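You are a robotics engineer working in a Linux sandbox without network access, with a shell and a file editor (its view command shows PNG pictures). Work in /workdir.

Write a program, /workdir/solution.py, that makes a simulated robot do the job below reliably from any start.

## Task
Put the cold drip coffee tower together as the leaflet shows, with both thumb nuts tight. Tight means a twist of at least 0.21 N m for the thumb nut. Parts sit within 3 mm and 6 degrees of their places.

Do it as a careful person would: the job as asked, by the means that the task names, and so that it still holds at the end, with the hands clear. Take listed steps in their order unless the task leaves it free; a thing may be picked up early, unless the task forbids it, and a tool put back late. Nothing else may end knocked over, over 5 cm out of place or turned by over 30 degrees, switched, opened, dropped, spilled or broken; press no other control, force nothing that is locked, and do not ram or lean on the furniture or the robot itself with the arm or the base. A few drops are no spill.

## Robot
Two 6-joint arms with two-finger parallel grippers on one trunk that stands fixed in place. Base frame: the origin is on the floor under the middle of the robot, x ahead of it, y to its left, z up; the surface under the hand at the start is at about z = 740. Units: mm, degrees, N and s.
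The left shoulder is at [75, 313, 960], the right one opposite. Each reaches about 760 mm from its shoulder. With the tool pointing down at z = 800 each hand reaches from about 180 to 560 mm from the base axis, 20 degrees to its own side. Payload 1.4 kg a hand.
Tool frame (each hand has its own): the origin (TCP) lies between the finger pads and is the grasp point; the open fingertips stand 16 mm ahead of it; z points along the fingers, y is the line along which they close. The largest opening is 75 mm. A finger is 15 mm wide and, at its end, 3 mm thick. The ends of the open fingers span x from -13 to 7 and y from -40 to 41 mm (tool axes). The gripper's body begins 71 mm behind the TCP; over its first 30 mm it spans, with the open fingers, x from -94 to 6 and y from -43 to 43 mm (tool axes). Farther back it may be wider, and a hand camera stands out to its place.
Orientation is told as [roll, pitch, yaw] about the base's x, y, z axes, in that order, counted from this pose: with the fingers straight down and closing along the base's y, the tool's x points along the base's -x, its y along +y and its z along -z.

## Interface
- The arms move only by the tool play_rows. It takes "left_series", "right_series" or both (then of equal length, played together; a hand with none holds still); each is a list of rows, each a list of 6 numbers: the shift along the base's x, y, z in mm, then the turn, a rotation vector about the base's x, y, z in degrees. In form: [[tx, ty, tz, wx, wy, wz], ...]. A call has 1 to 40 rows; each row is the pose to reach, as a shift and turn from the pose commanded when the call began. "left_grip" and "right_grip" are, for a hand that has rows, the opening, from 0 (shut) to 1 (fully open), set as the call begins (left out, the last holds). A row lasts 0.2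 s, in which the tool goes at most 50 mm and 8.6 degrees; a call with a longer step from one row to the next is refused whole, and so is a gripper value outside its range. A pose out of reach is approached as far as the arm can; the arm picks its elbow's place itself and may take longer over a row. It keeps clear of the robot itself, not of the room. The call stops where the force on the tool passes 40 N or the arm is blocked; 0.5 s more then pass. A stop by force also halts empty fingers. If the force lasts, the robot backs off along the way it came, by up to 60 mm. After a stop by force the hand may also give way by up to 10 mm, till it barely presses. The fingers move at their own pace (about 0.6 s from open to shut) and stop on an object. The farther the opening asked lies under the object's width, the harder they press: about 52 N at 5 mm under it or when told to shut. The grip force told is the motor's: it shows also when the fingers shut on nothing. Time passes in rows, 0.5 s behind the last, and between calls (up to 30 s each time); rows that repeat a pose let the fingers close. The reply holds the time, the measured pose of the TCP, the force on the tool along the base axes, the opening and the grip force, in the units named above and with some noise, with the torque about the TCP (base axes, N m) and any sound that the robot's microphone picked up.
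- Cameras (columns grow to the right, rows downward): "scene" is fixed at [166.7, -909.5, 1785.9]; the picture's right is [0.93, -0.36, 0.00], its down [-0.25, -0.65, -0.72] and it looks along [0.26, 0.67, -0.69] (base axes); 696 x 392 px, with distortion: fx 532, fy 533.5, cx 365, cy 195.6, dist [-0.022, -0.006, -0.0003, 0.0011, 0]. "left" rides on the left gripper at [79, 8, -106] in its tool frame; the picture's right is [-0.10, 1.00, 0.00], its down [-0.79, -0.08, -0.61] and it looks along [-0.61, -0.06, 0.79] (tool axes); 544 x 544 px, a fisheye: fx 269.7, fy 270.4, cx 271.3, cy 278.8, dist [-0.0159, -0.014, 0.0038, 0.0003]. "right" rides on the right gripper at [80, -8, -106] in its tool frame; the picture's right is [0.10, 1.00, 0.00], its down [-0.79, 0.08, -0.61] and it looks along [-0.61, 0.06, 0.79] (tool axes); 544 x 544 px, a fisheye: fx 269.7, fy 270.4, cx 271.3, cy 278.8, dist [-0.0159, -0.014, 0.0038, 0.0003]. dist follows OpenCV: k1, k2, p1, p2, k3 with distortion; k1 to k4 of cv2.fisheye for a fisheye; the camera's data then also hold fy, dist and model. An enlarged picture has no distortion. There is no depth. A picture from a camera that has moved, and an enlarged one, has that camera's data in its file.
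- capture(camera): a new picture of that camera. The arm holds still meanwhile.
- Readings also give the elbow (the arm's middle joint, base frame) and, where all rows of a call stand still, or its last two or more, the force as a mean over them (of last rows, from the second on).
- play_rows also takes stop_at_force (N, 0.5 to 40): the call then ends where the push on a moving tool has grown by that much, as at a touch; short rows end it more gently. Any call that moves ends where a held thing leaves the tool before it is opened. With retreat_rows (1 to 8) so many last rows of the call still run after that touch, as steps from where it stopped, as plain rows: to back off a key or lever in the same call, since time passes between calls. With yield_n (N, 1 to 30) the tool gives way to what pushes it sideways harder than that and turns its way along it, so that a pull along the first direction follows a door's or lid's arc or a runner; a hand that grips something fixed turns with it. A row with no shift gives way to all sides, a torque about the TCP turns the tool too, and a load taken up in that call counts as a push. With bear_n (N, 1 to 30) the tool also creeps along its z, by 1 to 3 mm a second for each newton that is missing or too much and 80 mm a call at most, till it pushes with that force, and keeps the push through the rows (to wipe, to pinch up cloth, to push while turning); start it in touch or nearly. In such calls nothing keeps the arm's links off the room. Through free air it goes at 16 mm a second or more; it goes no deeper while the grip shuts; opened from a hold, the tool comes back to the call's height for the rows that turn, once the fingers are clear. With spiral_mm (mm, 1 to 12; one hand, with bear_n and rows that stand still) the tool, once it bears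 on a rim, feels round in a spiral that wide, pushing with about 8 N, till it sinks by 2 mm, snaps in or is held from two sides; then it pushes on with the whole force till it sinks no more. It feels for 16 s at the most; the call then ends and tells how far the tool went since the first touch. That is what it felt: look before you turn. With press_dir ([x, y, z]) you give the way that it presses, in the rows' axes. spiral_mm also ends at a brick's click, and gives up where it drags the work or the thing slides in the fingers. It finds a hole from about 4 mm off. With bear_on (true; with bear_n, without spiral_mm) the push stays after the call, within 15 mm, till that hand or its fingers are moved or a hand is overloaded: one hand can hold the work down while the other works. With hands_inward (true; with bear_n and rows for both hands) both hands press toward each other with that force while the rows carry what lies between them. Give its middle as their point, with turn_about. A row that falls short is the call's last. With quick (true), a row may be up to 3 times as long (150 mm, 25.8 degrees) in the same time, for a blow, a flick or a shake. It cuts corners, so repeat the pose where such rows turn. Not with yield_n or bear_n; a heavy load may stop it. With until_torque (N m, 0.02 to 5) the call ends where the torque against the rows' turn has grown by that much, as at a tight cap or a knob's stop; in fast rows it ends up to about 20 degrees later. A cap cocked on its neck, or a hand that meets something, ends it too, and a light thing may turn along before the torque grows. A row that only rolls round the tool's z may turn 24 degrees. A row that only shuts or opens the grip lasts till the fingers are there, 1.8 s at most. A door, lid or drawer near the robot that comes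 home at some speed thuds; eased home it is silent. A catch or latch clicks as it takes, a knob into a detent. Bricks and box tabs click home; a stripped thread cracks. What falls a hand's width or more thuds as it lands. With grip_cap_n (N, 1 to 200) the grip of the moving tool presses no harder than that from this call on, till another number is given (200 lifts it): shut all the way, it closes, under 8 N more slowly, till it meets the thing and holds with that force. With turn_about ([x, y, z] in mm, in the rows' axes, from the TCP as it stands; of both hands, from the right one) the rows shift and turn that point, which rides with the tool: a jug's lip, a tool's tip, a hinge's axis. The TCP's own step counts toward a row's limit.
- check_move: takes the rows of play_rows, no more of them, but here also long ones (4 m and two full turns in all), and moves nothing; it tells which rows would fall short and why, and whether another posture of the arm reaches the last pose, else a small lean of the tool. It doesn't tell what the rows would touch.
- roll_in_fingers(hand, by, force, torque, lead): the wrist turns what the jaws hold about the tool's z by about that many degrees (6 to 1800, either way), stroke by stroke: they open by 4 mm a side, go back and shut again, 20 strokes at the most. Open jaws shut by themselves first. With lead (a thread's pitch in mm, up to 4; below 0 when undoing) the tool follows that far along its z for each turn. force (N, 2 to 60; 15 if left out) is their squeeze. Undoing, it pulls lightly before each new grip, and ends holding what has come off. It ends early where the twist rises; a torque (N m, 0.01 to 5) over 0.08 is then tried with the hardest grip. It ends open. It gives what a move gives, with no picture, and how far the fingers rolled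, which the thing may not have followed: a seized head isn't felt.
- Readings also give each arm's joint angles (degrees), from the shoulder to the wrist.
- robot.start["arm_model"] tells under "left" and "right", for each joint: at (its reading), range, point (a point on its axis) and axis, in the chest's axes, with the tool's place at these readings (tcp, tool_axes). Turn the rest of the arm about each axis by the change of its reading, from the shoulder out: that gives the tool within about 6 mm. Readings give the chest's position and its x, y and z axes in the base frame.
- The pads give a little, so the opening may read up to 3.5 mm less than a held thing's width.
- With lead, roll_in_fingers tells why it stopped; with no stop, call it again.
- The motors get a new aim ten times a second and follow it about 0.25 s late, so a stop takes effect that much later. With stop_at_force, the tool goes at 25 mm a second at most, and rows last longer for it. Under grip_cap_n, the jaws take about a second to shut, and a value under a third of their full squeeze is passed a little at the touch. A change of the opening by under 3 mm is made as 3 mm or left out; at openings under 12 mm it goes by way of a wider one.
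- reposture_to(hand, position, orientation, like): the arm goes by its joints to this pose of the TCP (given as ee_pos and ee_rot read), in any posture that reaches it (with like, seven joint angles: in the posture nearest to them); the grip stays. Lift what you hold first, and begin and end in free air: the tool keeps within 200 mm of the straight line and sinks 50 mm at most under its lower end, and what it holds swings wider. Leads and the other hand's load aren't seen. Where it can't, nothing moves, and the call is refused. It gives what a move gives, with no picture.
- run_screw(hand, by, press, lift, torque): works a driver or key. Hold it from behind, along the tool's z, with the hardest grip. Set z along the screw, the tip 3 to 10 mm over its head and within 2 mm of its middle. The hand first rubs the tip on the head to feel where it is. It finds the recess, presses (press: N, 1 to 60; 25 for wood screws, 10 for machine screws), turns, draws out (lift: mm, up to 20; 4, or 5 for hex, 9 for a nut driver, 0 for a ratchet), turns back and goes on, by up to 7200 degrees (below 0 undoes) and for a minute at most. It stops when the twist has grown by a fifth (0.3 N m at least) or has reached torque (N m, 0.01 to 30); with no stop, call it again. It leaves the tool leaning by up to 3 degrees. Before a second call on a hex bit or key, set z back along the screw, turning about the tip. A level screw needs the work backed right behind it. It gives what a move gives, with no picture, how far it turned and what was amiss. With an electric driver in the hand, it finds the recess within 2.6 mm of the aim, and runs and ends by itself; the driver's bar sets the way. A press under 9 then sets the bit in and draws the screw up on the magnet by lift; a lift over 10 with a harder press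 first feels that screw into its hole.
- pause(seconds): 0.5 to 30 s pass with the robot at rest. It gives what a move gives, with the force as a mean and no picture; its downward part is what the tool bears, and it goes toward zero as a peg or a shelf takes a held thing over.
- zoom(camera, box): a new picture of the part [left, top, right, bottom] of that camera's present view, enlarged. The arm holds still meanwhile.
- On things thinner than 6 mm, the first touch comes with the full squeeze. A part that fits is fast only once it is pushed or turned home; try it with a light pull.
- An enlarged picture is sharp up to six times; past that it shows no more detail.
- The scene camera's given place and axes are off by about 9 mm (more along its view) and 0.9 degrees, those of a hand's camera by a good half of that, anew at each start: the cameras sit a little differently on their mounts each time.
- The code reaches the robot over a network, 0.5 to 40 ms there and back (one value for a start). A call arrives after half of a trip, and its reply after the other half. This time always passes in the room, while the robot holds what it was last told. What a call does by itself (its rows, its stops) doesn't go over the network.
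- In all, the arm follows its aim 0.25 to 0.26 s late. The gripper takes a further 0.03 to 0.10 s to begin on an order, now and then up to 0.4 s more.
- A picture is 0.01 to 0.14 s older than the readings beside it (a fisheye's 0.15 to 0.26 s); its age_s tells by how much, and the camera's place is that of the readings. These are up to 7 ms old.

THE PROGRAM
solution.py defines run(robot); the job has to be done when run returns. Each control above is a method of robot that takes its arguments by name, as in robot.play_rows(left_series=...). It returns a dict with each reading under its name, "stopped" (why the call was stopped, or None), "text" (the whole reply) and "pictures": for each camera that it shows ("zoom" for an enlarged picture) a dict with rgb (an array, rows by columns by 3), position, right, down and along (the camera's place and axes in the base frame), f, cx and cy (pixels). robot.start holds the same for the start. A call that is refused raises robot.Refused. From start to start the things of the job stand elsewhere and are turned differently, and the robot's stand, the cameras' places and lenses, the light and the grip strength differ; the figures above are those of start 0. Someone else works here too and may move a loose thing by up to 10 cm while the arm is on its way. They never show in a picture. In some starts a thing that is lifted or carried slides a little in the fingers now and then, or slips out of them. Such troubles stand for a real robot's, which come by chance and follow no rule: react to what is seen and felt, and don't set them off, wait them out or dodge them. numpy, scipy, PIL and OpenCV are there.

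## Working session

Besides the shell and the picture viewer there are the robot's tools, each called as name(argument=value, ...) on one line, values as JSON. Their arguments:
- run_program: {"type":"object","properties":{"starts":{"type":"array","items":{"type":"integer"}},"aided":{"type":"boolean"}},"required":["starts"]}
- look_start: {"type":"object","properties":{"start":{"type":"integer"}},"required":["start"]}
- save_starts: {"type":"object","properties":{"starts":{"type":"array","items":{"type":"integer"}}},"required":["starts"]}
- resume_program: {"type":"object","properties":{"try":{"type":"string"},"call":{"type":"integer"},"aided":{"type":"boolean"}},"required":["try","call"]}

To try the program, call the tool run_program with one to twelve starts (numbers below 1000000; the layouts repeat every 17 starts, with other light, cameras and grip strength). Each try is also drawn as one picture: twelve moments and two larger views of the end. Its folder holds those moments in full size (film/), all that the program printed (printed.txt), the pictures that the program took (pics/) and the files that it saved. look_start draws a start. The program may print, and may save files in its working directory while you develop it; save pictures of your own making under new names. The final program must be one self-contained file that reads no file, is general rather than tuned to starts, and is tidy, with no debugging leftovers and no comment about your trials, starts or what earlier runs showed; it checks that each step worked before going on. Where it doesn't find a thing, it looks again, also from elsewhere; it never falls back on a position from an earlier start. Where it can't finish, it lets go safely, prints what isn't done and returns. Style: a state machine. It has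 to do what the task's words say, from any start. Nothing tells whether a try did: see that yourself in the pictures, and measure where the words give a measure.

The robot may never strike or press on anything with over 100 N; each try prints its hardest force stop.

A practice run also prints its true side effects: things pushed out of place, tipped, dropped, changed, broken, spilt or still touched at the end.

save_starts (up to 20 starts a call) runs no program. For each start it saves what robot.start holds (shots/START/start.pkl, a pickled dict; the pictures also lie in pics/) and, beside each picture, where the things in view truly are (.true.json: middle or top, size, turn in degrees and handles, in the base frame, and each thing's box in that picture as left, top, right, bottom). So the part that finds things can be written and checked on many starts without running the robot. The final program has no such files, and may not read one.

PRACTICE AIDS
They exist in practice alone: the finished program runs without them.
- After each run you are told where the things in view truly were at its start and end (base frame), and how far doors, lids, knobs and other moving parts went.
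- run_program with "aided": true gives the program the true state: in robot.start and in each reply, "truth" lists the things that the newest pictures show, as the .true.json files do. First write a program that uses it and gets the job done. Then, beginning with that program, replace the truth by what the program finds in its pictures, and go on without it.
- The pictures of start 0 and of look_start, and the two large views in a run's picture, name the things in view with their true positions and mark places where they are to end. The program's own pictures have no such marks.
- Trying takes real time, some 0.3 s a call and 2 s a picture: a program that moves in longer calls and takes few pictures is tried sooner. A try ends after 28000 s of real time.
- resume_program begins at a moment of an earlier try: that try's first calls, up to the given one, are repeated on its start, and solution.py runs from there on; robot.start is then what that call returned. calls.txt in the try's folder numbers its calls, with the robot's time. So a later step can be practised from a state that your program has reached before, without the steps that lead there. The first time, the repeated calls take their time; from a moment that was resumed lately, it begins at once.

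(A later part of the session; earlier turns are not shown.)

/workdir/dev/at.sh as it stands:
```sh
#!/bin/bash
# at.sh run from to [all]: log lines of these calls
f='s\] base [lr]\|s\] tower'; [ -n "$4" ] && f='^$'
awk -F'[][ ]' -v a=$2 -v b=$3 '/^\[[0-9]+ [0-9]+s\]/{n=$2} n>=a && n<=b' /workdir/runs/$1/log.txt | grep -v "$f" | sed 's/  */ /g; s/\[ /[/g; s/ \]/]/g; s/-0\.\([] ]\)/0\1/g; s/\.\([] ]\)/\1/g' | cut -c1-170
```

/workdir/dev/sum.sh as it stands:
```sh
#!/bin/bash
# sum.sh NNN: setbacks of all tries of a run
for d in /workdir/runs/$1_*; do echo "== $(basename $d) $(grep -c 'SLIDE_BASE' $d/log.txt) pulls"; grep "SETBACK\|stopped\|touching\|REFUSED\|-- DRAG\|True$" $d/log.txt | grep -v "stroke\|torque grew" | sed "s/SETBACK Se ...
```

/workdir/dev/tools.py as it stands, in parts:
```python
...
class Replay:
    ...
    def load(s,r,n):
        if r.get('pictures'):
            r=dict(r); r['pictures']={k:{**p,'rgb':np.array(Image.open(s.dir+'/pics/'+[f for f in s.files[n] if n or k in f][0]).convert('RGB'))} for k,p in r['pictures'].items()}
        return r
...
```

run_program(starts=[62,63,65,66,68,93])

```text
start 62: the program ran to its end; ended at 1644 s after 1602 calls; force stops 0; side effects: none; picture: runs/047_start62/film.png
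truly, at the start (base frame, mm): dripper base middle [479.0, -55.0, 853.0], turned -94.0 degrees; pillar sleeve middle [410.0, 293.0, 791.0], turned -98.0 degrees; pillar sleeve middle [404.0, -375.0, 791.0], turned -89.0 degrees; dripper shelf middle [634.0, 246.0, 754.0], turned -176.0 degrees; pillar sleeve middle [401.0, 224.0, 791.0], turned -98.0 degrees; pillar sleeve middle [403.0, -305.0, 791.0], turned -89.0 degrees; dripper shelf middle [474.0, 299.0, 754.0], turned -92.0 degrees; small carafe middle [491.0, -239.0, 781.0], turned -89.0 degrees; filter cup middle [632.0, -332.0, 776.0], turned 120.0 degrees; coffee sieve middle [663.0, -417.0, 764.0], turned 175.0 degrees; dripper tank middle [606.0, -217.0, 789.0], turned -167.0 degrees; knobbed lid middle [494.0, -369.0, 763.0], turned -89.0 degrees; thumb nut middle [537.0, 149.0, 756.0], turned -78.0 degrees; thumb nut middle [428.0, -253.0, 756.0], turned 139.0 degrees; dripper frame board middle [500.0, 210.0, 753.0], turned -98.0 degrees; dripper cup board middle [503.0, -303.0, 753.0], turned -89.0 degrees
truly, at the end (base frame, mm): dripper base middle [327.0, 15.0, 853.0], turned -92.0 degrees; pillar sleeve middle [329.0, 86.0, 903.0], turned -132.0 degrees; pillar sleeve middle [324.0, -58.0, 903.0], turned -35.0 degrees; dripper shelf middle [327.0, 14.0, 952.0], turned 88.0 degrees; pillar sleeve middle [329.0, 86.0, 805.0], turned 163.0 degrees; pillar sleeve middle [324.0, -57.0, 805.0], turned 31.0 degrees; dripper shelf middle [327.0, 15.0, 854.0], turned -92.0 degrees; small carafe middle [326.0, 15.0, 795.0], turned -77.0 degrees; filter cup middle [327.0, 16.0, 866.0], turned 122.0 degrees; coffee sieve middle [328.0, 16.0, 888.0], turned -131.0 degrees; dripper tank middle [327.0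, 15.0, 977.0], turned -127.0 degrees; knobbed lid middle [328.0, 15.0, 1025.0], turned -32.0 degrees; thumb nut middle [329.0, 87.0, 966.0], turned 51.0 degrees; thumb nut middle [324.0, -57.0, 966.0], turned -61.0 degrees; dripper cup board middle [502.0, -303.0, 753.0], turned -89.0 degrees; dripper frame board middle [500.0, 210.0, 753.0], turned -98.0 degrees

start 63: the program ran to its end; ended at 1621 s after 1615 calls; force stops 0; side effects: none; picture: runs/047_start63/film.png
truly, at the start (base frame, mm): dripper base middle [480.0, 85.0, 853.0], turned -14.0 degrees; pillar sleeve middle [471.0, 374.0, 791.0], turned -91.0 degrees; pillar sleeve middle [437.0, -216.0, 791.0], turned -96.0 degrees; dripper shelf middle [655.0, 238.0, 754.0], turned 94.0 degrees; pillar sleeve middle [470.0, 304.0, 791.0], turned -91.0 degrees; pillar sleeve middle [444.0, -146.0, 791.0], turned -96.0 degrees; dripper shelf middle [570.0, 302.0, 754.0], turned -92.0 degrees; small carafe middle [553.0, -85.0, 781.0], turned 112.0 degrees; filter cup middle [645.0, -174.0, 776.0], turned 170.0 degrees; coffee sieve middle [673.0, -72.0, 772.0], turned 170.0 degrees; dripper tank middle [606.0, -247.0, 789.0], turned -11.0 degrees; knobbed lid middle [486.0, -271.0, 761.0], turned -95.0 degrees; thumb nut middle [420.0, 256.0, 753.0], turned 85.0 degrees; thumb nut middle [489.0, -33.0, 752.0], turned -127.0 degrees; dripper frame board middle [570.0, 302.0, 753.0], turned -91.0 degrees; tea towel middle [152.0, -750.0, 880.0], its own corners [[-63.0, -592.0, 880.0], [-66.0, -892.0, 881.0], [357.0, -901.0, 880.0], [359.0, -601.0, 880.0]], 100% lying open
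truly, at the end (base frame, mm): dripper base middle [313.0, 0.0, 853.0], turned -91.0 degrees; pillar sleeve middle [315.0, 72.0, 903.0], turned -155.0 degrees; pillar sleeve middle [312.0, -72.0, 903.0], turned -74.0 degrees; dripper shelf middle [313.0, 0.0, 952.0], turned 89.0 degrees; pillar sleeve middle [316.0, 72.0, 805.0], turned 162.0 degrees; pillar sleeve middle [312.0, -72.0, 805.0], turned -24.0 degrees; dripper shelf middle [314.0, 0.0, 854.0], turned -91.0 degrees; small carafe middle [313.0, 1.0, 795.0], turned 102.0 degrees; filter cup middle [313.0, 0.0, 866.0], turned 101.0 degrees; coffee sieve middle [312.0, -1.0, 888.0], turned -172.0 degrees; dripper tank middle [314.0, 0.0, 977.0], turned 37.0 degrees; knobbed lid middle [315.0, 1.0, 1025.0], turned -29.0 degrees; thumb nut middle [312.0, -72.0, 966.0], turned -88.0 degrees; thumb nut middle [315.0, 72.0, 966.0], turned 46.0 degrees; dripper frame board middle [570.0, 303.0, 753.0], turned -91.0 degrees; dripper cup board middle [543.0, -156.0, 753.0], turned -96.0 degrees

start 65: the program ran to its end; ended at 942 s after 1377 calls; force stops 0; side effects: drip shelf1 on the floor; picture: runs/047_start65/film.png
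truly, at the start (base frame, mm): dripper base middle [478.0, -218.0, 853.0], turned -178.0 degrees; pillar sleeve middle [477.0, 123.0, 791.0], turned -103.0 degrees; pillar sleeve middle [470.0, -520.0, 791.0], turned -90.0 degrees; dripper shelf middle [669.0, -33.0, 754.0], turned -88.0 degrees; pillar sleeve middle [462.0, 55.0, 791.0], turned -103.0 degrees; pillar sleeve middle [470.0, -450.0, 791.0], turned -90.0 degrees; dripper shelf middle [539.0, 94.0, 754.0], turned 87.0 degrees; small carafe middle [560.0, -385.0, 781.0], turned -90.0 degrees; filter cup middle [684.0, -519.0, 776.0], turned 67.0 degrees; coffee sieve middle [466.0, -351.0, 772.0], turned -109.0 degrees; dripper tank middle [686.0, -263.0, 768.0], turned -5.0 degrees; knobbed lid middle [560.0, -576.0, 760.0], turned 140.0 degrees; thumb nut middle [421.0, 16.0, 756.0], turned -165.0 degrees; thumb nut middle [525.0, -451.0, 756.0], turned -14.0 degrees; dripper cup board middle [570.0, -450.0, 753.0], turned -90.0 degrees
truly, at the end (base frame, mm): dripper base middle [328.0, 0.0, 853.0], turned 93.0 degrees; pillar sleeve middle [325.0, 71.0, 805.0], turned -148.0 degrees; pillar sleeve middle [325.0, 72.0, 903.0], turned -12.0 degrees; dripper shelf middle [329.0, -34.0, 6.0], turned -52.0 degrees; pillar sleeve middle [332.0, -72.0, 805.0], turned -116.0 degrees; pillar sleeve middle [332.0, -72.0, 903.0], turned -22.0 degrees; dripper shelf middle [329.0, 0.0, 854.0], turned 93.0 degrees; small carafe middle [329.0, 0.0, 795.0], turned -67.0 degrees; filter cup middle [330.0, -1.0, 866.0], turned 106.0 degrees; coffee sieve middle [331.0, -1.0, 888.0], turned -58.0 degrees; dripper tank middle [686.0, -263.0, 768.0], turned -5.0 degrees; knobbed lid middle [560.0, -576.0,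 760.0], turned 141.0 degrees; thumb nut middle [408.0, 243.0, 748.0], turned -75.0 degrees; thumb nut middle [525.0, -451.0, 756.0], turned -14.0 degrees; dripper cup board middle [570.0, -450.0, 753.0], turned -90.0 degrees
Not done: shelf (it is not to be found)
Not done: thumb nut (it is not to be found)
Not done: thumb nut (it is not to be found)
Not done: tank (it is not to be found)
Not done: lid (it is not to be found)

start 66: the program ran to its end; ended at 1546 s after 1534 calls; force stops 0; side effects: none; picture: runs/047_start66/film.png
truly, at the start (base frame, mm): dripper base middle [411.0, 41.0, 853.0], turned 10.0 degrees; pillar sleeve middle [430.0, 343.0, 791.0], turned -88.0 degrees; pillar sleeve middle [426.0, -267.0, 791.0], turned -93.0 degrees; dripper shelf middle [647.0, 259.0, 754.0], turned 79.0 degrees; pillar sleeve middle [432.0, 273.0, 791.0], turned -88.0 degrees; pillar sleeve middle [430.0, -197.0, 791.0], turned -93.0 degrees; dripper shelf middle [532.0, 276.0, 754.0], turned -89.0 degrees; small carafe middle [502.0, -118.0, 781.0], turned -43.0 degrees; filter cup middle [657.0, -254.0, 776.0], turned 133.0 degrees; coffee sieve middle [570.0, -205.0, 772.0], turned -93.0 degrees; dripper tank middle [658.0, -119.0, 789.0], turned -119.0 degrees; knobbed lid middle [531.0, -289.0, 763.0], turned 50.0 degrees; thumb nut middle [376.0, 312.0, 748.0], turned 63.0 degrees; thumb nut middle [389.0, -105.0, 751.0], turned 107.0 degrees; dripper frame board middle [532.0, 276.0, 753.0], turned -88.0 degrees; dripper cup board middle [530.0, -203.0, 753.0], turned -93.0 degrees
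truly, at the end (base frame, mm): dripper base middle [312.0, 7.0, 853.0], turned -87.0 degrees; pillar sleeve middle [309.0, 79.0, 903.0], turned -146.0 degrees; pillar sleeve middle [315.0, -65.0, 903.0], turned -51.0 degrees; dripper shelf middle [312.0, 7.0, 952.0], turned 93.0 degrees; pillar sleeve middle [309.0, 79.0, 805.0], turned 157.0 degrees; pillar sleeve middle [316.0, -65.0, 805.0], turned 16.0 degrees; dripper shelf middle [312.0, 7.0, 854.0], turned -88.0 degrees; small carafe middle [313.0, 7.0, 795.0], turned -63.0 degrees; filter cup middle [313.0, 8.0, 866.0], turned 127.0 degrees; coffee sieve middle [314.0, 8.0, 888.0], turned -50.0 degrees; dripper tank middle [313.0, 8.0, 977.0], turned -83.0 degrees; knobbed lid middle [313.0, 8.0, 1025.0], turned 94.0 degrees; thumb nut middle [309.0, 79.0, 966.0], turned 175.0 degrees; thumb nut middle [316.0, -65.0, 966.0], turned -126.0 degrees; dripper frame board middle [532.0, 276.0, 753.0], turned -88.0 degrees; dripper cup board middle [529.0, -203.0, 753.0], turned -93.0 degrees

start 68: the program ran to its end; ended at 1685 s after 1596 calls; force stops 0; side effects: none; picture: runs/047_start68/film.png
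truly, at the start (base frame, mm): dripper base middle [457.0, -9.0, 853.0], turned 156.0 degrees; pillar sleeve middle [468.0, 311.0, 791.0], turned -89.0 degrees; pillar sleeve middle [451.0, -326.0, 791.0], turned -88.0 degrees; dripper shelf middle [708.0, 332.0, 753.0], turned 107.0 degrees; pillar sleeve middle [469.0, 241.0, 791.0], turned -89.0 degrees; pillar sleeve middle [449.0, -256.0, 791.0], turned -88.0 degrees; dripper shelf middle [569.0, 243.0, 754.0], turned -90.0 degrees; small carafe middle [560.0, -350.0, 781.0], turned -39.0 degrees; filter cup middle [541.0, -180.0, 776.0], turned -85.0 degrees; coffee sieve middle [589.0, -251.0, 772.0], turned -88.0 degrees; dripper tank middle [665.0, -161.0, 789.0], turned -121.0 degrees; knobbed lid middle [506.0, -262.0, 763.0], turned 4.0 degrees; thumb nut middle [447.0, 177.0, 756.0], turned 152.0 degrees; thumb nut middle [650.0, -234.0, 756.0], turned -11.0 degrees; dripper frame board middle [569.0, 243.0, 753.0], turned -89.0 degrees; dripper cup board middle [549.0, -253.0, 753.0], turned -88.0 degrees
truly, at the end (base frame, mm): dripper base middle [331.0, 6.0, 853.0], turned 91.0 degrees; pillar sleeve middle [329.0, 78.0, 903.0], turned -130.0 degrees; pillar sleeve middle [332.0, -66.0, 903.0], turned -48.0 degrees; dripper shelf middle [331.0, 6.0, 952.0], turned 91.0 degrees; pillar sleeve middle [329.0, 78.0, 805.0], turned 177.0 degrees; pillar sleeve middle [333.0, -66.0, 805.0], turned 14.0 degrees; dripper shelf middle [331.0, 6.0, 854.0], turned -89.0 degrees; small carafe middle [330.0, 6.0, 795.0], turned -27.0 degrees; filter cup middle [331.0, 6.0, 866.0], turned -177.0 degrees; coffee sieve middle [332.0, 6.0, 888.0], turned -40.0 degrees; dripper tank middle [332.0, 6.0,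 977.0], turned -88.0 degrees; knobbed lid middle [333.0, 6.0, 1025.0], turned 46.0 degrees; thumb nut middle [329.0, 78.0, 966.0], turned -84.0 degrees; thumb nut middle [333.0, -66.0, 966.0], turned 108.0 degrees; dripper cup board middle [549.0, -253.0, 753.0], turned -88.0 degrees; dripper frame board middle [569.0, 244.0, 753.0], turned -89.0 degrees

start 93: the program ran to its end; ended at 862 s after 1043 calls; force stops 0; side effects: none; picture: runs/047_start93/film.png
truly, at the start (base frame, mm): dripper base middle [486.0, -161.0, 853.0], turned -89.0 degrees; pillar sleeve middle [403.0, 178.0, 791.0], turned -94.0 degrees; pillar sleeve middle [424.0, -481.0, 791.0], turned -87.0 degrees; dripper shelf middle [623.0, 57.0, 754.0], turned -101.0 degrees; pillar sleeve middle [399.0, 108.0, 791.0], turned -94.0 degrees; pillar sleeve middle [420.0, -412.0, 791.0], turned -87.0 degrees; dripper shelf middle [521.0, 149.0, 754.0], turned 82.0 degrees; small carafe middle [507.0, -342.0, 781.0], turned -87.0 degrees; filter cup middle [341.0, -326.0, 766.0], turned -151.0 degrees; coffee sieve middle [504.0, -436.0, 772.0], turned 23.0 degrees; dripper tank middle [695.0, -363.0, 773.0], turned 102.0 degrees; knobbed lid middle [516.0, -525.0, 762.0], turned 39.0 degrees; thumb nut middle [422.0, 8.0, 756.0], turned -87.0 degrees; thumb nut middle [576.0, -325.0, 756.0], turned 86.0 degrees; dripper cup board middle [520.0, -407.0, 753.0], turned -87.0 degrees; dripper frame board middle [498.0, 101.0, 753.0], turned -94.0 degrees
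truly, at the end (base frame, mm): dripper base middle [291.0, -4.0, 853.0], turned -74.0 degrees; pillar sleeve middle [271.0, 65.0, 903.0], turned -102.0 degrees; pillar sleeve middle [311.0, -73.0, 805.0], turned -4.0 degrees; dripper shelf middle [217.0, -30.0, 758.0], turned -74.0 degrees; pillar sleeve middle [271.0, 65.0, 805.0], turned -174.0 degrees; pillar sleeve middle [311.0, -73.0, 903.0], turned -11.0 degrees; dripper shelf middle [291.0, -4.0, 854.0], turned 106.0 degrees; small carafe middle [291.0, -4.0, 795.0], turned 22.0 degrees; filter cup middle [290.0, -4.0, 866.0], turned 28.0 degrees; coffee sieve middle [289.0, -4.0, 888.0], turned 110.0 degrees; dripper tank middle [695.0, -363.0, 773.0], turned 102.0 degrees; knobbed lid middle [516.0, -525.0, 762.0], turned 39.0 degrees; thumb nut middle [421.0, 9.0, 756.0], turned -87.0 degrees; thumb nut middle [576.0, -325.0, 756.0], turned 86.0 degrees; dripper cup board middle [520.0, -407.0, 753.0], turned -87.0 degrees; dripper frame board middle [498.0, 102.0, 753.0], turned -94.0 degrees
Not done: shelf (it is out of reach)
Not done: thumb nut (it is out of reach)
Not done: thumb nut (it is out of reach)
Not done: tank (it is out of reach)
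Not done: lid (it is out of reach)
```

```bash
cd /workdir; bash dev/sum.sh 047 | cut -c1-150; grep -n "move shelf\|SETBACK" runs/047_start65/log.txt runs/047_start93/log.txt | cut -c1-170
```

```text
== 047_start62 2 pulls
[195 166s] 'the carafe is not where it was') 
== 047_start63 2 pulls
[116 28s] move thumb nut 18.32 [488.5 -24.3 753.7] 51.91 to [313. 279. 740.] 0.0 True
[918 707s] stopped play_rows stopped in row 5 (left hand): the held thing left the tool; the commanded pose is now the measured on
[918 707s] 'the thumb nut has slipped out of the fingers') 
[1160 1080s] move thumb nut 29.51 [412.9 264.5 753.7] 92.4 to [463. 62.3 742.4] 15.0 True
== 047_start65 3 pulls
[117 31s] move thumb nut 16.53 [416.5 6.9 756.9] 1.27 to [409. 234. 740.] 0.0 True
[873 668s] -- DRAG
[884 683s] touching [-6.4 -2.6 -10.9 -1.3 1.8 -0.3] [-2. -0.4 -0.9 -0.2 0.8 0.]
[933 736s] 'the shelf has slipped out of the fingers') 
[960 745s] 'the shelf is not to be seen on the tower') 
== 047_start66 2 pulls
[114 31s] move thumb nut 16.16 [380.5 -106.6 752.5] 27.79 to [292. -252. 740.] 0.0 True
== 047_start68 2 pulls
[530 455s] stopped play_rows stopped in row 7 (right hand): the held thing left the tool; the commanded pose is now the measured o
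[530 455s] 'the filter cup has slipped out of the fingers') 
[865 682s] -- DRAG
[874 696s] touching [-8.4 -3.4 -11.2 -0.4 2.3 -0.3] [-2.1 -1. -2.3 -0.1 0.4 -0.1]
[956 773s] 'the shelf has slipped out of the fingers') 
== 047_start93 4 pulls
[551 482s] move filter cup 29.13 [340.1 -328.4 767.7] 70.35 to [498. -108. 756.9] 70.0 True
[916 756s] -- DRAG
[991 831s] 'the shelf has slipped out of the fingers') 
[1017 839s] 'the shelf is not to be seen on the tower') 
runs/047_start65/log.txt:238:[533 407s] move shelf 4.57 [535.8  82.6 754.1] 0.11 to [323.9  -7.5 848. ] 0.0 False
runs/047_start65/log.txt:459:[909 702s] move shelf 5.68 [596.9 -73.3 754.4] 0.22 to [322.1  -7.8 946. ] 0.0 False
runs/047_start65/log.txt:470:[933 736s] SETBACK Setback('the shelf has slipped out of the fingers') 
runs/047_start65/log.txt:488:[960 745s] SETBACK Setback('the shelf is not to be seen on the tower') 
runs/047_start93/log.txt:203:[457 398s] move shelf 4.38 [533.4 145.3 754.1] 0.19 to [296.2  -3.7 848. ] 0.0 False
runs/047_start93/log.txt:470:[952 790s] move shelf 5.34 [549.5  84.7 754.2] 0.19 to [296.3  -3.5 946. ] 0.0 False
runs/047_start93/log.txt:487:[991 831s] SETBACK Setback('the shelf has slipped out of the fingers') 
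runs/047_start93/log.txt:504:[1017 839s] SETBACK Setback('the shelf is not to be seen on the tower') 
```

```bash
cd /workdir && bash dev/at.sh 047_start65 905 940; echo; bash dev/at.sh 047_start93 950 995; echo; bash dev/at.sh 047_start68 895 975
```

```text
[909 702s] found shelf 0.85 [596.9 -73.3 750.5] 0.22
[909 702s] -- CHOOSE
[909 702s] -- TAKE
[909 702s] move shelf 5.68 [596.9 -73.3 754.4] 0.22 to [322.1 -7.8 946] 0.0 False
[914 709s] take shelf right pitch 30.0 0.83 1.0 [3.4 3.3 -4.4 0.1 0 0.2] [23 61.7 60.2 23.1 -7.9 -9.4]
[916 713s] arrived [-0.2 -0.4 -1.5 -0.2 0 0]
[917 719s] gripped 28.0 [0.8 0.6 -0.5 0.1 -0.5 -0.4]
[918 720s] -- LINE_UP
[932 734s] held [0.8, 0.78] [0.79, 0.87] [0.8 1.1 -0.1 0 -0.1] [-0.3 -0.2 -0.4] [-0.6 1.4 0.6] 28.0
[932 734s] line up [-2.1 -1 -19.6 0.1 0.4 0.2]
[933 736s] SETBACK Setback('the shelf has slipped out of the fingers') 
[933 736s] -- RECOVER
[936 740s] -- CHOOSE
[936 740s] -- CHECK
[937 742s] got clear right 9.72 24.07

[952 790s] found shelf 0.83 [549.5 84.7 750.3] 0.19
[952 790s] -- CHOOSE
[952 790s] -- TAKE
[952 790s] move shelf 5.34 [549.5 84.7 754.2] 0.19 to [296.3 -3.5 946] 0.0 False
[957 797s] take shelf left pitch 30.0 0.85 1.0 [-0.5 0.3 -2.1 -0.3 -0.1 -0.1] [-20.6 55.2 74.2 26.9 16.3 30.4]
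[959 800s] arrived [-0.2 0 -1.8 0 0.1 -0.1]
[960 807s] gripped 28.1 [0.1 -1.7 -0.3 -0.2 0 0]
[961 809s] -- LINE_UP
[975 822s] held [0.83, 0.7] [0.8, 0.87] [0.5 -1.1 -0.4 0 0.1] [-0.1 0 0.2] [-0.7 -1 -0.2] 28.3
[975 822s] line up [0.2 2.4 -18.1 -0.9 0.4 -0.1]
[990 829s] held [0.8, 0.77] [0.81, 0.83] [0 -0.1 -0.3 0 0.2] [-0.2 0.1 0.3] [-0.5 -0.8 0] 28.8
[990 829s] line up [-0.7 -0.5 0.5 0.1 0 -0.4]
[991 831s] SETBACK Setback('the shelf has slipped out of the fingers') 
[991 831s] -- RECOVER
[994 835s] -- CHOOSE
[994 835s] -- CHECK

[899 717s] found shelf 0.86 [628.1 323.4 748.6] 0.71
[899 717s] -- CHOOSE
[899 717s] -- TAKE
[899 717s] move shelf 5.96 [628.1 323.4 755.1] 0.71 to [322.7 4.7 946] 0.0 False
[904 724s] take shelf left pitch 30.0 0.87 1.0 [-3 0.1 -5.7 0 -0.3 0.2] [3.1 60.4 63.7 25.1 3.7 6.5]
[906 728s] arrived [-0.2 -0.6 -0.8 0.1 0 0]
[907 734s] gripped 28.4 [0.7 0.4 -0.1 0.1 -0.1 -0.3]
[908 736s] -- LINE_UP
[925 752s] held [0.86, 0.82] [0.83, 0.78] [-0.2 0.4 -0.4 -1.8 -1.5] [-0.4 0.1 0.3] [0 0.1 -0.1] 29.0
[925 752s] line up [-1.1 -1 -20.3 1.2 1.7 -1]
[940 761s] held [0.84, 0.8] [0.83, 0.79] [0.3 0 -0.1 -0.2 -0.4] [-0.5 0.2 0.3] [-0.7 -1.6 0.4] 29.0
[940 761s] line up [0.7 0.3 1.2 0.1 0.3 0.4]
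[951 764s] held [0.86, 0.78] [0.83, 0.81] [-0.2 0.1 0 0 0] [-0.3 0.1 0.2] [-1 -1.8 0.3] 29.0
[951 764s] line up [-0.2 -0.3 -1.4 0.2 0.1 -0.1]
[951 764s] -- INSERT
[952 766s] down 3 [0.5 -0.7 4.3] [-0.7 -0.5 -1.4 0.1 0.2 -0.1] [2.9 -2.4 1.1] 29.0
[953 768s] down 0 [-0.1 -1.1 0.6] [-2 -0.6 -0.7 0.2 0.4 -0.2] [2 -5.2 1.3] 29.0
[954 770s] down -4 [-0.6 0.8 -3.8] [-1.4 -0.1 -0.3 0 0.5 -0.1] [4.4 -3 2] 29.0
[955 772s] down -9 [-1.3 0.5 -7.2] [-1 1.2 -1.8 0.2 0.5 0] [-2.8 3.6 -2.5] 29.0
[956 773s] SETBACK Setback('the shelf has slipped out of the fingers') 
[956 773s] -- RECOVER
[959 777s] -- CHOOSE
[959 777s] -- CHECK
[960 779s] got clear left 8.99 23.23
[973 782s] over [0.88, 0.83] [0.91, 0.89] [-0.2 1.1 0.1 -0.2 0] [-0.1 0.2 0.2 0 -0.2]
[973 782s] check shelf 0.88 [0.8 -0.1 0] 0.18
[973 782s] -- CHOOSE
[973 782s] -- TAKE
[973 782s] move thumb nut 5.6 [438.3 175.5 757.7] 0.66 to [322.7 76.2 958] 0.0 False
```

```bash
cd /workdir && cat > dev/cl.py <<'E'
# cl.py run lo hi: the motion calls with their replies
import pickle,sys,numpy as np
np.set_printoptions(precision=1,suppress=True,linewidth=200)
st,c=pickle.load(open(f'/workdir/runs/{sys.argv[1]}/calls.pkl','rb'))
for i in range(int(sys.argv[2]),int(sys.argv[3])+1):
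    n,k,r=c[i-1]
    if n not in('play_rows','pause') or isinstance(r,str): continue
    h=sys.argv[4] if len(sys.argv)>4 else 'left' if 'left_series' in k else 'right'
    s=k.get('left_series') or k.get('right_series') or [[]]
    print(i,round(r['t'],1),'L' if 'left_series' in k else 'R' if 'right_series' in k else '-',len(s),np.array(s[-1]),{a:b for a,b in k.items() if 'series' not in a},'op',r[h+'_opening'],'gf',r[h+'_gripper_force'],'F',r[h+'_force'],r.get('stopped') or '',[l for l in r['text'].split('\n') if 'sound' in l or 'heard' in l] or '')
E
python3 dev/cl.py 047_start65 916 937 right; python3 dev/cl.py 047_start93 959 994 left;  python3 dev/cl.py 047_start68 906 958 left; grep -h "take shelf" -A2 runs/04[4-7]*/log.txt | grep -v arrived | awk '/take/{p=$5" "$7} /gripped/{printf "%s %s | ", p, $4}'
```

```text
916 712.9 R 5 [ -0.2   0.3 -21.   -0.1  -0.2  -0. ] {} op 13.3 gf 0.0 F [-1.2, -0.2, 1.0]  
917 718.6 R 2 [0. 0. 0. 0. 0. 0.] {'grip_cap_n': 15.0, 'right_grip': 1.0} op 28.0 gf 0.0 F [6.6, 2.8, 0.5]  
918 720.5 R 7 [-0.7 -0.3 42.  -0.   0.  -0. ] {} op 28.0 gf 0.1 F [0.0, -0.1, -0.7]  
920 725.2 R 16 [-283.7   65.1  209.4    2.7    1.5   -3.5] {} op 28.0 gf 0.0 F [2.1, 3.9, 1.6]  
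922 733.9 L 24 [-268.1   -0.8  149.1  -22.2  -16.    17.1] {} op 28.3 gf 0.0 F [2.2, 3.0, 0.7]  
933 736.5 R 5 [ -1.9  -0.9 -19.8   0.2   0.6   0.3] {} op 74.9 gf 0.0 F [0.4, 1.4, 1.6]  
934 737.5 - 1 [] {'seconds': 0.5} op 74.9 gf 0.2 F [0.0, 1.1, 0.4]  ['heard: thud, thud']
935 738.8 R 2 [0. 0. 0. 0. 0. 0.] {'grip_cap_n': 200, 'right_grip': 0.17333333333333334} op 12.9 gf 0.0 F [-0.6, 0.7, 0.2]  
936 740.4 R 5 [-0.6 -0.3 21.4 -0.1  0.   0. ] {} op 12.9 gf 0.0 F [-0.8, -0.6, -0.6]  
937 741.9 R 5 [-9.6 -6.6 18.5 -0.1 -0.  -0.1] {} op 12.9 gf 0.1 F [0.5, 0.1, -0.7]  
959 800.2 L 5 [  0.3  -0.3 -24.6  -0.2  -0.2  -0.1] {} op 12.5 gf 0.1 F [-1.1, 0.3, 0.9]  
960 807.1 L 2 [0. 0. 0. 0. 0. 0.] {'grip_cap_n': 15.0, 'left_grip': 1.0} op 28.1 gf 0.2 F [-8.0, 2.7, 0.8]  
961 809.1 L 7 [ 0.2 -0.1 42.6 -0.  -0.1  0. ] {} op 28.1 gf 0.1 F [5.6, -1.6, -2.2]  
963 816.5 L 32 [-246.9  -88.7  209.4    1.9   -2.7   41.4] {} op 28.3 gf 0.2 F [-2.4, 4.7, -4.6]  
965 821.8 R 22 [-233.8  -47.7  148.6   25.7   -9.3   -2.2] {} op 28.6 gf 0.0 F [-2.1, 5.0, -3.4]  
976 824.7 L 6 [  1.1   3.3 -18.4  -0.9   0.5   0.1] {} op 28.6 gf 0.1 F [2.3, -4.0, 2.4]  
977 826.0 L 2 [-2.4 -0.3 -0.2 -0.1 -0.1 -0.2] {} op 28.6 gf 0.1 F [2.5, -4.7, 2.0]  
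978 827.1 L 2 [-0.6 -1.9  1.3 -0.1  0.  -0.1] {} op 28.6 gf 0.2 F [1.6, -1.6, 1.2]  
979 828.0 L 2 [-1.  -0.3 -1.3  0.1  0.1 -0. ] {} op 28.8 gf 0.1 F [-0.7, 3.4, -2.1]  
980 829.0 L 2 [ 0.6  1.3 -0.9  0.1  0.1  0.2] {} op 28.8 gf 0.1 F [0.0, -0.5, -1.1]  
991 830.9 L 2 [-1.1 -1.   0.6  0.  -0.1 -0.4] {} op 74.9 gf 0.1 F [1.0, -3.1, 1.8]  
992 832.0 - 1 [] {'seconds': 0.5} op 74.9 gf 0.1 F [0.3, -1.9, 1.1]  
993 833.3 L 2 [0. 0. 0. 0. 0. 0.] {'grip_cap_n': 200, 'left_grip': 0.17333333333333334} op 12.5 gf 0.0 F [0.3, -0.2, 0.5]  
994 834.9 L 5 [-0.5 -0.1 22.1 -0.  -0.  -0. ] {} op 12.5 gf 0.2 F [1.5, -1.7, 0.6]  
906 728.0 L 5 [ -0.   -0.7 -24.7   0.1  -0.1  -0.1] {} op 12.5 gf 0.0 F [0.1, -1.1, 0.4]  
907 734.4 L 2 [0. 0. 0. 0. 0. 0.] {'grip_cap_n': 15.0, 'left_grip': 1.0} op 28.4 gf 0.1 F [-4.9, -0.7, 1.9]  
908 736.4 L 7 [-0.1 -0.  42.9  0.  -0.1 -0. ] {} op 28.8 gf 0.0 F [-6.3, -0.8, -0.4]  
910 740.1 R 11 [  81.  -251.    57.1  -11.6   28.   -39.4] {} op 29.0 gf 0.0 F [4.2, 1.2, -1.3]  
911 742.6 R 2 [0. 0. 0. 0. 0. 0.] {'right_grip': 1.0} op 29.0 gf 0.1 F [5.7, 0.8, -2.0]  
913 747.7 L 17 [-299.2 -323.8  212.5   -1.6   -1.    -7.4] {} op 29.0 gf 0.1 F [-1.1, 2.5, -2.5]  
915 752.4 R 17 [-128.4  193.6   36.    20.4  -35.7   62.4] {} op 29.0 gf 0.0 F [-0.4, 2.8, -2.9]  
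926 755.6 L 5 [ -0.1  -0.7 -21.1   1.2   1.9  -0.9] {} op 29.0 gf 0.1 F [-1.3, 1.6, -2.8]  
927 756.5 L 2 [ 0.1 -2.5 -0.5  0.   0.1 -0.1] {} op 29.0 gf 0.1 F [-3.0, 3.7, -3.0]  
928 757.4 L 2 [-0.8  0.3 -0.2  0.2  0.1 -0.1] {} op 29.0 gf 0.0 F [2.3, -3.2, 1.5]  
929 758.9 L 2 [-1.   0.1  0.2  0.2  0.1 -0.1] {} op 29.0 gf 0.1 F [-1.7, 3.0, -2.9]  
930 760.8 L 2 [ 1.1  0.9  0.9 -0.3 -0.3 -0. ] {} op 29.0 gf 0.1 F [-1.5, 2.0, -2.5]  
941 763.5 L 2 [1.2 0.3 1.2 0.1 0.3 0.4] {} op 29.0 gf 0.1 F [-1.9, 2.2, -2.4]  
952 765.7 L 4 [-0.8 -0.3 -5.1  0.3  0.1 -0.1] {} op 29.0 gf 0.1 F [2.9, -2.4, 1.1]  
953 767.6 L 2 [-0.8 -0.7 -3.   0.   0.2 -0.2] {} op 29.0 gf 0.0 F [2.0, -5.2, 1.3]  
954 769.6 L 4 [-1.4 -0.2 -4.   0.1  0.2 -0. ] {} op 29.0 gf 0.0 F [4.4, -3.0, 2.0]  
955 771.5 L 4 [ 1.4  1.2 -4.9 -0.1  0.1  0.2] {} op 29.0 gf 0.1 F [-2.8, 3.6, -2.5]  
956 773.4 L 4 [ 1.9  0.4 -5.  -0.  -0.5  0.2] {} op 75.0 gf 0.1 F [-3.1, 4.3, -3.2]  
957 774.4 - 1 [] {'seconds': 0.5} op 75.0 gf 0.1 F [0.4, 0.6, 0.5]  
958 775.8 L 2 [0. 0. 0. 0. 0. 0.] {'grip_cap_n': 200, 'left_grip': 0.17333333333333334} op 13.4 gf 0.1 F [-0.5, -0.4, 0.8]  
left 22.0 24.8 | left 30.0 25.2 | left 22.0 27.1 | left 30.0 26.4 | left 22.0 24.1 | left 22.0 25.0 | left 36.0 27.0 | left 22.0 28.4 | left 30.0 24.8 | left 22.0 25.5 | left 30.0 26.2 | left 22.0 29.1 | left 30.0 26.2 | left 22.0 27.7 | left 30.0 27.0 | left 22.0 26.6 | left 22.0 27.7 | left 22.0 26.5 | left 30.0 24.1 | left 22.0 25.6 | left 36.0 74.9 | left 22.0 27.4 | left 22.0 26.0 | left 30.0 26.5 | left 22.0 27.6 | left 30.0 29.5 | left 22.0 25.8 | left 22.0 24.9 | left 36.0 25.8 | left 30.0 26.2 | left 30.0 26.2 | left 22.0 26.8 | left 36.0 29.2 | right 30.0 29.2 | left 36.0 24.6 | left 22.0 28.9 | left 22.0 26.2 | left 22.0 29.5 | left 30.0 29.0 | left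 22.0 29.4 | left 30.0 25.1 | left 22.0 27.3 | right 30.0 28.0 | left 22.0 26.1 | left 30.0 29.3 | left 22.0 24.6 | left 30.0 28.4 | left 22.0 26.4 | left 30.0 28.1 | 
```

```bash
cd /workdir && cat dev/sg.sh; for r in 044 045 046 047; do bash dev/sg.sh $r; done 2>&1 | cut -c1-200 | head -120; grep -n "SHELF" src/55_grips.py
```

```text
#!/bin/bash
# shelf grips of a run
for d in /workdir/runs/$1_*; do echo "== $(basename $d)"; grep -A3 "take shelf" $d/log.txt | grep "take shelf\|gripped\|arrived" | sed 's/  */ /g; s/\[ /[/g; s/ \]/]/g' | awk '/take shelf/{printf "\n%s %s p%s q%s |", $1,$5,$7,$8; next} {$1="";$2=""; printf "%s",$0} END{print ""}' | cut -c1-150; done
== 044_start51

[415 left p22.0 q0.85 |  arrived [-0.1 -0.6 1.3 0.2 -0.2 0.2]  gripped 24.8 [0.4 0.3 -0.3 0. -0.3 -0.3]
[767 left p46.0 q0.79 |  arrived [-2.2 -0.8 -1.7 -0.2 0.5 0.1]
[801 left p30.0 q0.85 |  arrived [0.2 0.4 1.1 -0.1 -0.3 -0.3]  gripped 25.2 [0.8 0.5 -0.4 -0. -0.3 0.1]
== 044_start54

[571 left p22.0 q0.84 |  arrived [-0. -0.7 0. 0.1 -0.3 -0.1]  gripped 27.1 [0.1 0.5 0.6 0.1 -0. -0.]
[927 left p30.0 q0.84 |  arrived [0.8 0.1 1.2 -0. -0.1 0.]  gripped 26.4 [1.5 -0.2 1. -0.1 -0.3 -0.1]
== 044_start55

[1667 left p22.0 q0.81 |  arrived [0.1 -0.2 -2.6 0.2 -0.2 -0.]  gripped 24.1 [1.6 0.9 0.6 0.2 0. 0.2]
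== 044_start56

[495 left p22.0 q0.84 |  arrived [0.7 0.2 0.5 -0. 0.1 0.4]  gripped 25.0 [0.6 -0.4 -0.4 -0. -0. 0.1]
[876 left p36.0 q0.78 |  arrived [-0.3 0.1 -0.8 -0.2 -0.1 0.2]  gripped 27.0 [0.1 -0.4 0.7 -0.1 -0. -0.1]
== 044_start67

[382 left p22.0 q0.85 |  arrived [0.5 -0.2 0.2 -0.1 -0.1 -0.1]  gripped 28.4 [0.5 -1.2 0.5 -0.1 -0. -0.]
[808 left p30.0 q0.85 |  arrived [0.3 -0.6 -0.3 0.2 0.2 -0.2]  gripped 24.8 [0.4 0.2 -1. 0.1 0.3 0.2]
== 044_start84

[399 left p22.0 q0.84 |  arrived [0.4 -0. 1.9 0.1 -0.3 0.]  gripped 25.5 [-0.2 0.2 0.6 0. 0. 0.]
[783 left p30.0 q0.87 |  arrived [-0.9 0.1 1.6 -0. 0.1 -0.]  gripped 26.2 [-0.1 -0.1 0.7 -0.1 -0.3 -0.1]
== 045_start55

[482 left p22.0 q0.81 |  arrived [-0.1 1. -0.9 0.1 -0.3 -0.1]  gripped 29.1 [3.2 0.2 0.8 0.1 -0.6 -0.1]
[846 left p30.0 q0.83 |  arrived [-0.9 0.4 -0.9 -0.3 0.1 0.1]  gripped 26.2 [1.5 1.2 0.2 0. -0.4 0.1]
== 045_start58

[551 left p22.0 q0.84 |  arrived [-0.7 0. -1.2 -0. -0.3 -0.2]  gripped 27.7 [0.8 0.3 0.1 0.2 -0.4 -0.3]
[908 left p40.0 q0.81 |  arrived [-2.9 -0.3 -2.2 0.2 0.6 -0.4]
[943 left p30.0 q0.83 |  arrived [0.2 -0.4 -0.4 -0.1 0.1 0.]  gripped 27.0 [1.2 -0.5 -0.2 0.1 0. 0.1]
== 045_start64

[516 left p22.0 q0.81 |  arrived [0.1 -0.1 0.5 -0.1 0.1 -0.]  gripped 26.6 [0.2 -0.5 0.4 -0.1 0.1 -0.1]
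[979 left p22.0 q0.8 |  arrived [-0.8 -0.8 -1.1 -0.1 -0.1 -0.1]  gripped 27.7 [0.2 -0.2 -1.3 -0.5 -0.2 -0.1]
== 045_start71

[405 left p22.0 q0.83 |  arrived [0.7 -0.9 -0.7 -0. 0.1 0.]  gripped 26.5 [-0.2 -0.6 -0.3 -0.1 0.2 -0.2]
[803 left p30.0 q0.83 |  arrived [0.1 -0.2 1.8 0.2 -0. 0.]  gripped 24.1 [-0.3 0.4 0.5 0.1 0.3 0.3]
== 045_start73

[497 left p22.0 q0.82 |  arrived [0.3 -0.8 -0.2 0. 0.2 -0.1]  gripped 25.6 [-0. 0.4 -0.5 -0.1 0.1 -0.4]
[937 left p36.0 q0.79 |  arrived [-0.5 -0.6 -1.6 0.1 -0. -0.2]  gripped 74.9 [4.8 -0.2 5.7 0. -1.1 -0.1]
[971 left p22.0 q0.73 |  arrived [-0.3 -0.3 -0.2 -0.1 0.1 0.]  gripped 27.4 [-0.5 0.3 0.9 0. 0. 0.]
== 045_start76

[523 left p22.0 q0.83 |  arrived [0.2 -0. 0.7 -0.2 -0.1 -0.1]  gripped 26.0 [0.5 -0.3 -0.5 -0. 0.1 -0.2]
[933 left p34.0 q0.75 |  arrived [-1.1 0.1 -0.7 0. 0.3 0.2]
[967 left p30.0 q0.87 |  arrived [-0.2 0. -0.7 0. 0.1 0.2]  gripped 26.5 [-0. -0.2 -0.4 -0.1 0.1 0.4]
== 046_start52

[487 left p22.0 q0.85 |  arrived [0.3 0.5 1.9 -0.4 -0.2 0.]  gripped 27.6 [0.2 0.5 1.2 0.1 -0.1 0.1]
[877 left p49.0 q0.79 |  arrived [-0.4 -0.1 -1.9 -0.1 0.2 0.]
[909 left p30.0 q0.85 |  arrived [0.2 0.1 1.2 -0. -0. -0.3]  gripped 29.5 [1.4 0.3 1.2 0.2 -0.4 -0.3]
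== 046_start53

[123 left p22.0 q0.85 |  arrived [-0.1 0.3 0.9 -0. -0.1 0.1]  gripped 25.8 [-0.3 0. -0.1 0. 0.1 0.3]
[463 left p22.0 q0.84 |  arrived [0.7 0.8 0.3 0.1 -0.5 0.2]  gripped 24.9 [-0.6 -0.3 0.2 0.2 -0.3 -0.3]
[910 left p36.0 q0.86 |  arrived [0.8 0.3 1.7 0. -0.3 0.1]  gripped 25.8 [0.7 0.2 2.4 0.3 -0.6 -0.2]
== 046_start57

[436 left p30.0 q0.81 |  arrived [0.1 0.2 1.9 -0.1 0.1 -0.1]  gripped 26.2 [0.7 -0.3 0.8 -0.1 -0.5 -0.1]
[850 left p34.0 q0.7 |  arrived [-0.5 -0.5 0.1 -0.1 -0.2 -0.1]
[883 left p30.0 q0.83 |  arrived [-0.5 0.4 -0. -0.1 0. -0.1]  gripped 26.2 [0.3 -0.1 0. -0. -0. -0.]
== 046_start60

[487 left p22.0 q0.86 |  arrived [0.2 0.7 -0. 0.1 -0.1 -0.3]  gripped 26.8 [1.1 0.3 0.6 0.1 -0.1 -0.]
[931 left p36.0 q0.9 |  arrived [0.1 -1.1 0.5 -0.1 -0. -0.1]  gripped 29.2 [2.9 -0.5 2.2 -0.1 -0.7 -0.1]
== 046_start61

[600 right p30.0 q0.8 |  arrived [-0.9 0.5 1.6 -0.1 0.2 0.2]  gripped 29.2 [-1.2 1.3 0.8 0. 0.1 0.1]
[1000 left p37.0 q0.75 |  arrived [0.5 -0.2 0.5 -0.3 -0.1 -0.1]
[1038 left p36.0 q0.85 |  arrived [0.7 0.7 0.9 0. 0.2 -0.1]  gripped 24.6 [0.2 -0.2 0.1 -0. -0. 0.1]
== 046_start81

[452 left p22.0 q0.81 |  arrived [-0.6 -0.2 0.7 0.2 0.1 0.]  gripped 28.9 [3.3 -1.2 1.5 -0.3 -0.6 0.1]
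[936 left p22.0 q0.8 |  arrived [0.2 -0.1 1.1 0.1 0.1 -0.2]  gripped 26.2 [1.4 -0. 1.5 0. -0. -0.]
== 047_start62

[455 left p22.0 q0.8 |  arrived [1. -0. 1. 0. -0.2 0.1]  gripped 29.5 [1.8 -0. 0.8 0. -0.5 -0.1]
[889 left p30.0 q0.8 |  arrived [0.7 -0.1 -0.2 -0.1 -0.2 0.1]  gripped 29.0 [2.2 0.5 -0.2 -0. -0.6 0.]
== 047_start63

[435 left p22.0 q0.83 |  arrived [0.3 -0.2 1.7 -0.1 -0. 0.1]  gripped 29.4 [1.7 0.6 2.3 0. -0.4 0.]
[837 left p30.0 q0.83 |  arrived [0.3 -0.8 0.5 -0.2 -0.2 0.2]  gripped 25.1 [1.2 2.1 0.5 -0.1 -0.2 0.1]
== 047_start65

[541 left p22.0 q0.86 |  arrived [-0.4 -0.1 -0.2 -0. 0.3 -0.1]  gripped 27.3 [0.1 -0.5 -0.6 -0.1 0.1 -0.3]
[879 right p37.0 q0.79 |  arrived [-2.5 -0.4 -0.9 -0.2 1.1 -0.2]
[914 right p30.0 q0.83 |  arrived [-0.2 -0.4 -1.5 -0.2 0. 0.]  gripped 28.0 [0.8 0.6 -0.5 0.1 -0.5 -0.4]
== 047_start66

[473 left p22.0 q0.85 |  arrived [-0.6 0.1 -0. 0.2 -0.2 -0.3]  gripped 26.1 [-0.1 0. -0.9 -0. -0.3 -0.]
[859 left p30.0 q0.88 |  arrived [-0.3 0.7 0.4 -0.1 0.2 -0.2]  gripped 29.3 [1. 1.9 -0.2 -0.4 0. -0.3]
== 047_start68

[428 left p22.0 q0.86 |  arrived [0.3 0.8 0.8 0.2 -0.1 0.]  gripped 24.6 [-0.7 0.2 -0.1 -0. -0.1 0.]
[870 left p46.0 q0.8 |  arrived [-2.7 -1.6 -3.7 -0.3 0.5 -0.1]
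[904 left p30.0 q0.87 |  arrived [-0.2 -0.6 -0.8 0.1 0. -0.]  gripped 28.4 [0.7 0.4 -0.1 0.1 -0.1 -0.3]
== 047_start93

[462 left p22.0 q0.83 |  arrived [0.6 0.7 1.5 0. 0.2 0.3]  gripped 26.4 [-0.2 0.1 0.2 0.1 0.2 0.]
[921 left p34.0 q0.75 |  arrived [0.6 -0.6 -0.8 -0.3 -0.4 -0.]
[957 left p30.0 q0.85 |  arrived [-0.2 -0. -1.8 -0. 0.1 -0.1]  gripped 28.1 [0.1 -1.7 -0.3 -0.2 -0. 0.]
66:    SHELF: [grip_in_hole(*row) for row in grid(range(0, 180, 15), [12, 22, 30, 36, 42, 46])],
78:    SHELF: [(0, 0, 0)],
191:        if thing.shape is SHELF and (not move or move.grip.cost > 3 or len(thing.failed_grips) > 2):
```

```bash
cd /workdir && sed -n 1,125p src/55_grips.py
```

```text
# ----------------------------------------------------------------------------------------------
# Grips, and choosing one that suits both the place where a thing is and where it is to go.
# ----------------------------------------------------------------------------------------------

Grip = namedtuple("Grip", "name pose width opening retreat cost")
Goal = namedtuple("Goal", "pose lift arms grips cost then", defaults=(40.0, None, None, 0.0, None))
Move = namedtuple("Move", "cost arm grip take put goal")
HOOK_OPENING = 34.0


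def grip_at(shape, point, course, pitch, width, cost, ahead=10.0, spare=22.0):
    """A grip with the shape's point between the pads, so far ahead of the tool's origin.

    Its retreat is the shift, in the tool's axes, that takes the open fingers clear of the thing.
    """
    tool = pose(facing(course, pitch), point) @ shift(0, 0, -ahead)
    x, y, z = apply(inverse(tool), shape.skin).T
    between = (x > -25) & (x < 10) & (np.abs(y) < width / 2 + 1)
    return Grip((pitch, ahead, width), tool, width, min(width + spare, FULL_OPENING),
                UP * (z[between].min() - FINGER_TIP - 6), cost)


def grip_in_hole(course, pitch):
    """The fingertips spread in the middle hole of a shelf."""
    axes = facing(course, pitch)
    corners = np.array([[6, 0, FINGER_TIP], [-5, 0, FINGER_TIP]]) @ axes.T
    forward = hinge(course, 2)[:, 0]
    tool = pose(axes, -corners[0] + UP * 2.5
                + forward * np.interp(pitch, [0, 20, 45, 60], [-9, -4.5, 1.5, 6]))
    return Grip((course, pitch), tool, 26.5, 13.0, axes.T @ UP * 22, ((pitch - 17) / 14) ** 2)


def hook(course, pitch, roll):
    """The hand lies on its side, and its lower finger dips into the middle hole of a shelf."""
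    axes = facing(course, pitch) @ hinge(roll, 2)
    corners = grid([-5, 6], np.array([-1, 1]) * (HOOK_OPENING / 2 + 3), [FINGER_TIP]) @ axes.T
    tool = pose(axes, -corners[corners[:, 2].argmin()] + UP * 3.5 - 4 * hinge(course, 2)[:, 0])
    return Grip((pitch, roll), tool, HOOK_OPENING, HOOK_OPENING, axes.T @ UP * 20, pitch / 5)


def grips_across(shape, height, width, pitches, best, ahead=10.0, cost=0.0):
    """Grips across a round thing, without those in which it would touch the hand's body."""
    grips = [grip_at(shape, UP * height, 0, pitch, width, cost + min(abs(pitch - best) / 30, 2), ahead)
             for pitch in pitches]
    return [grip for grip in grips if apply(inverse(grip.pose), shape.skin)[:, 2].min() > -41
            or shape is SLEEVE]


GRIPS = {
    SLEEVE: (grips_across(SLEEVE, 68, 20, range(0, 81, 8), 56, 3)
             + grips_across(SLEEVE, 68, 20, np.r_[-120:-50:15, 40:121:10], 56, 11, 1.5)),
    CARAFE: (grips_across(CARAFE, 46, 56, range(-30, 61, 10), 30, 5)
             + grips_across(CARAFE, 32, 56, np.r_[-120:-40:15, 60:226:15], 30, 4)),
    CUP: (grips_across(CUP, 42, 52, range(-30, 111, 10), 35, 5)
          + grips_across(CUP, 38, 52, np.r_[-120:-40:15, 120:226:15], 35, 5)
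          + grips_across(CUP, 7, 37, range(100, 131, 5), 35, 9, 2.0)),
    TANK: (grips_across(TANK, 56, 56, range(-30, 101, 10), 45, 5)
           + grips_across(TANK, 40, 56, np.r_[-120:-40:15, 105:226:15], 45, 6)
           + grips_across(TANK, 7, 37, range(120, 146, 5), 45, 9, 6.0)),
    SIEVE: (grips_across(SIEVE, 42, 14, range(-30, 61, 10), 30, 9)
            + grips_across(SIEVE, 40, 14, np.r_[-135:-40:15, 45:136:15], 30, 13, 1.0)),
    LID: (grips_across(LID, 24, 18, range(-20, 71, 10), 45)
          + grips_across(LID, 9.5, 57.5, range(-165, 181, 15), 30, 11, 2.0)),
    NUT: (grips_across(NUT, 11, 27.5, [10, 25, 40, -35, -20, -5, 46, 55], 25)
          + grips_across(NUT, 9, 27.5, range(75, 316, 15), 15, 12)),
    SHELF: [grip_in_hole(*row) for row in grid(range(0, 180, 15), [12, 22, 30, 36, 42, 46])],
}

# The tilts at which a thing may be set down on its way, what that costs, and how it then rests.
RESTS = {
    SLEEVE: [(90, 1, 90), (0, 6, 0)],
    CARAFE: [(0, 0, 0), (15, 3, 0), (90, 3, 90), (105, 5, 90)],
    CUP: [(0, 0, 0), (70, 2, 70), (102, 5, 70)],
    TANK: [(0, 0, 0), (90, 3, 90)],
    SIEVE: [(0, 0, 0), (30, 3, 0), (109, 3, 109)],
    LID: [(0, 0, 0), (35, 3, 0), (70, 5, 0), (145, 3, 145)],
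    NUT: [(0, 0, 0), (15, 2, 0), (90, 3, 90), (105, 5, 90)],
    SHELF: [(0, 0, 0)],
}


@lru_cache(maxsize=None)
def turns_of(shape):
    """The turns that leave a shape as it is."""
    turns = spin(np.arange(0, 360, 10 if shape.round else 180))
    if shape is SLEEVE:
        return np.vstack([turns, turns @ nudged(np.eye(4), [0, 0, 0, 180, 0, 0], shape.middle)])
    return turns


def looking(tool, grip):
    """The pose from which the hand has a last look before it takes this grip."""
    return raised(drawn_back(tool @ shift(grip.retreat), 10), 15)


def on_table(shape, spot, axes):
    """The pose of a shape, turned to these axes, that touches the table with its middle over the spot."""
    return pose(axes, spot - axes @ shape.middle * [1, 1, 0] - UP * (shape.skin @ axes[2]).min())


def lying(shape, spot, course, tilt):
    return on_table(shape, spot, hinge(course, 2) @ hinge(tilt, 1))


def strain(joints):
    """Grows as the joints come near the ends of their ranges."""
    room = np.minimum(joints - JOINT_LOW, JOINT_HIGH - joints)
    crooked = ((joints[..., 4] / 70) ** 2 + (joints[..., 5] / 130) ** 2
               + (np.maximum(85 - joints[..., 2], 0) / 30) ** 2)
    return np.where(room.min(-1) > 1, (6 / (room.clip(0) + 3)).sum(-1) + crooked, np.inf)


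class Planner:
    SETTING_DOWN = 12.0

    def __init__(self, room):
        self.room = room

    def way_to(self, arm, thing, grip, goal, space):
        """The cheapest pose of the hand for a grip on the thing at a goal, and its cost."""
        tools = goal.pose @ turns_of(thing.shape) @ grip.pose
        lowest = apply(tools, np.vstack(hand_pieces(round(grip.opening))))[..., 2].min(1)
        tools = tools[(lowest > TABLE - 0.6) & (np.abs(tools[:, 2, 1]) < 0.75) & (tools[:, 2, 2] < 0.1)]
        tools = tools[joint_room(arm.solve(tools)) > 1] if len(tools) else tools
        if len(tools) == 0:
```

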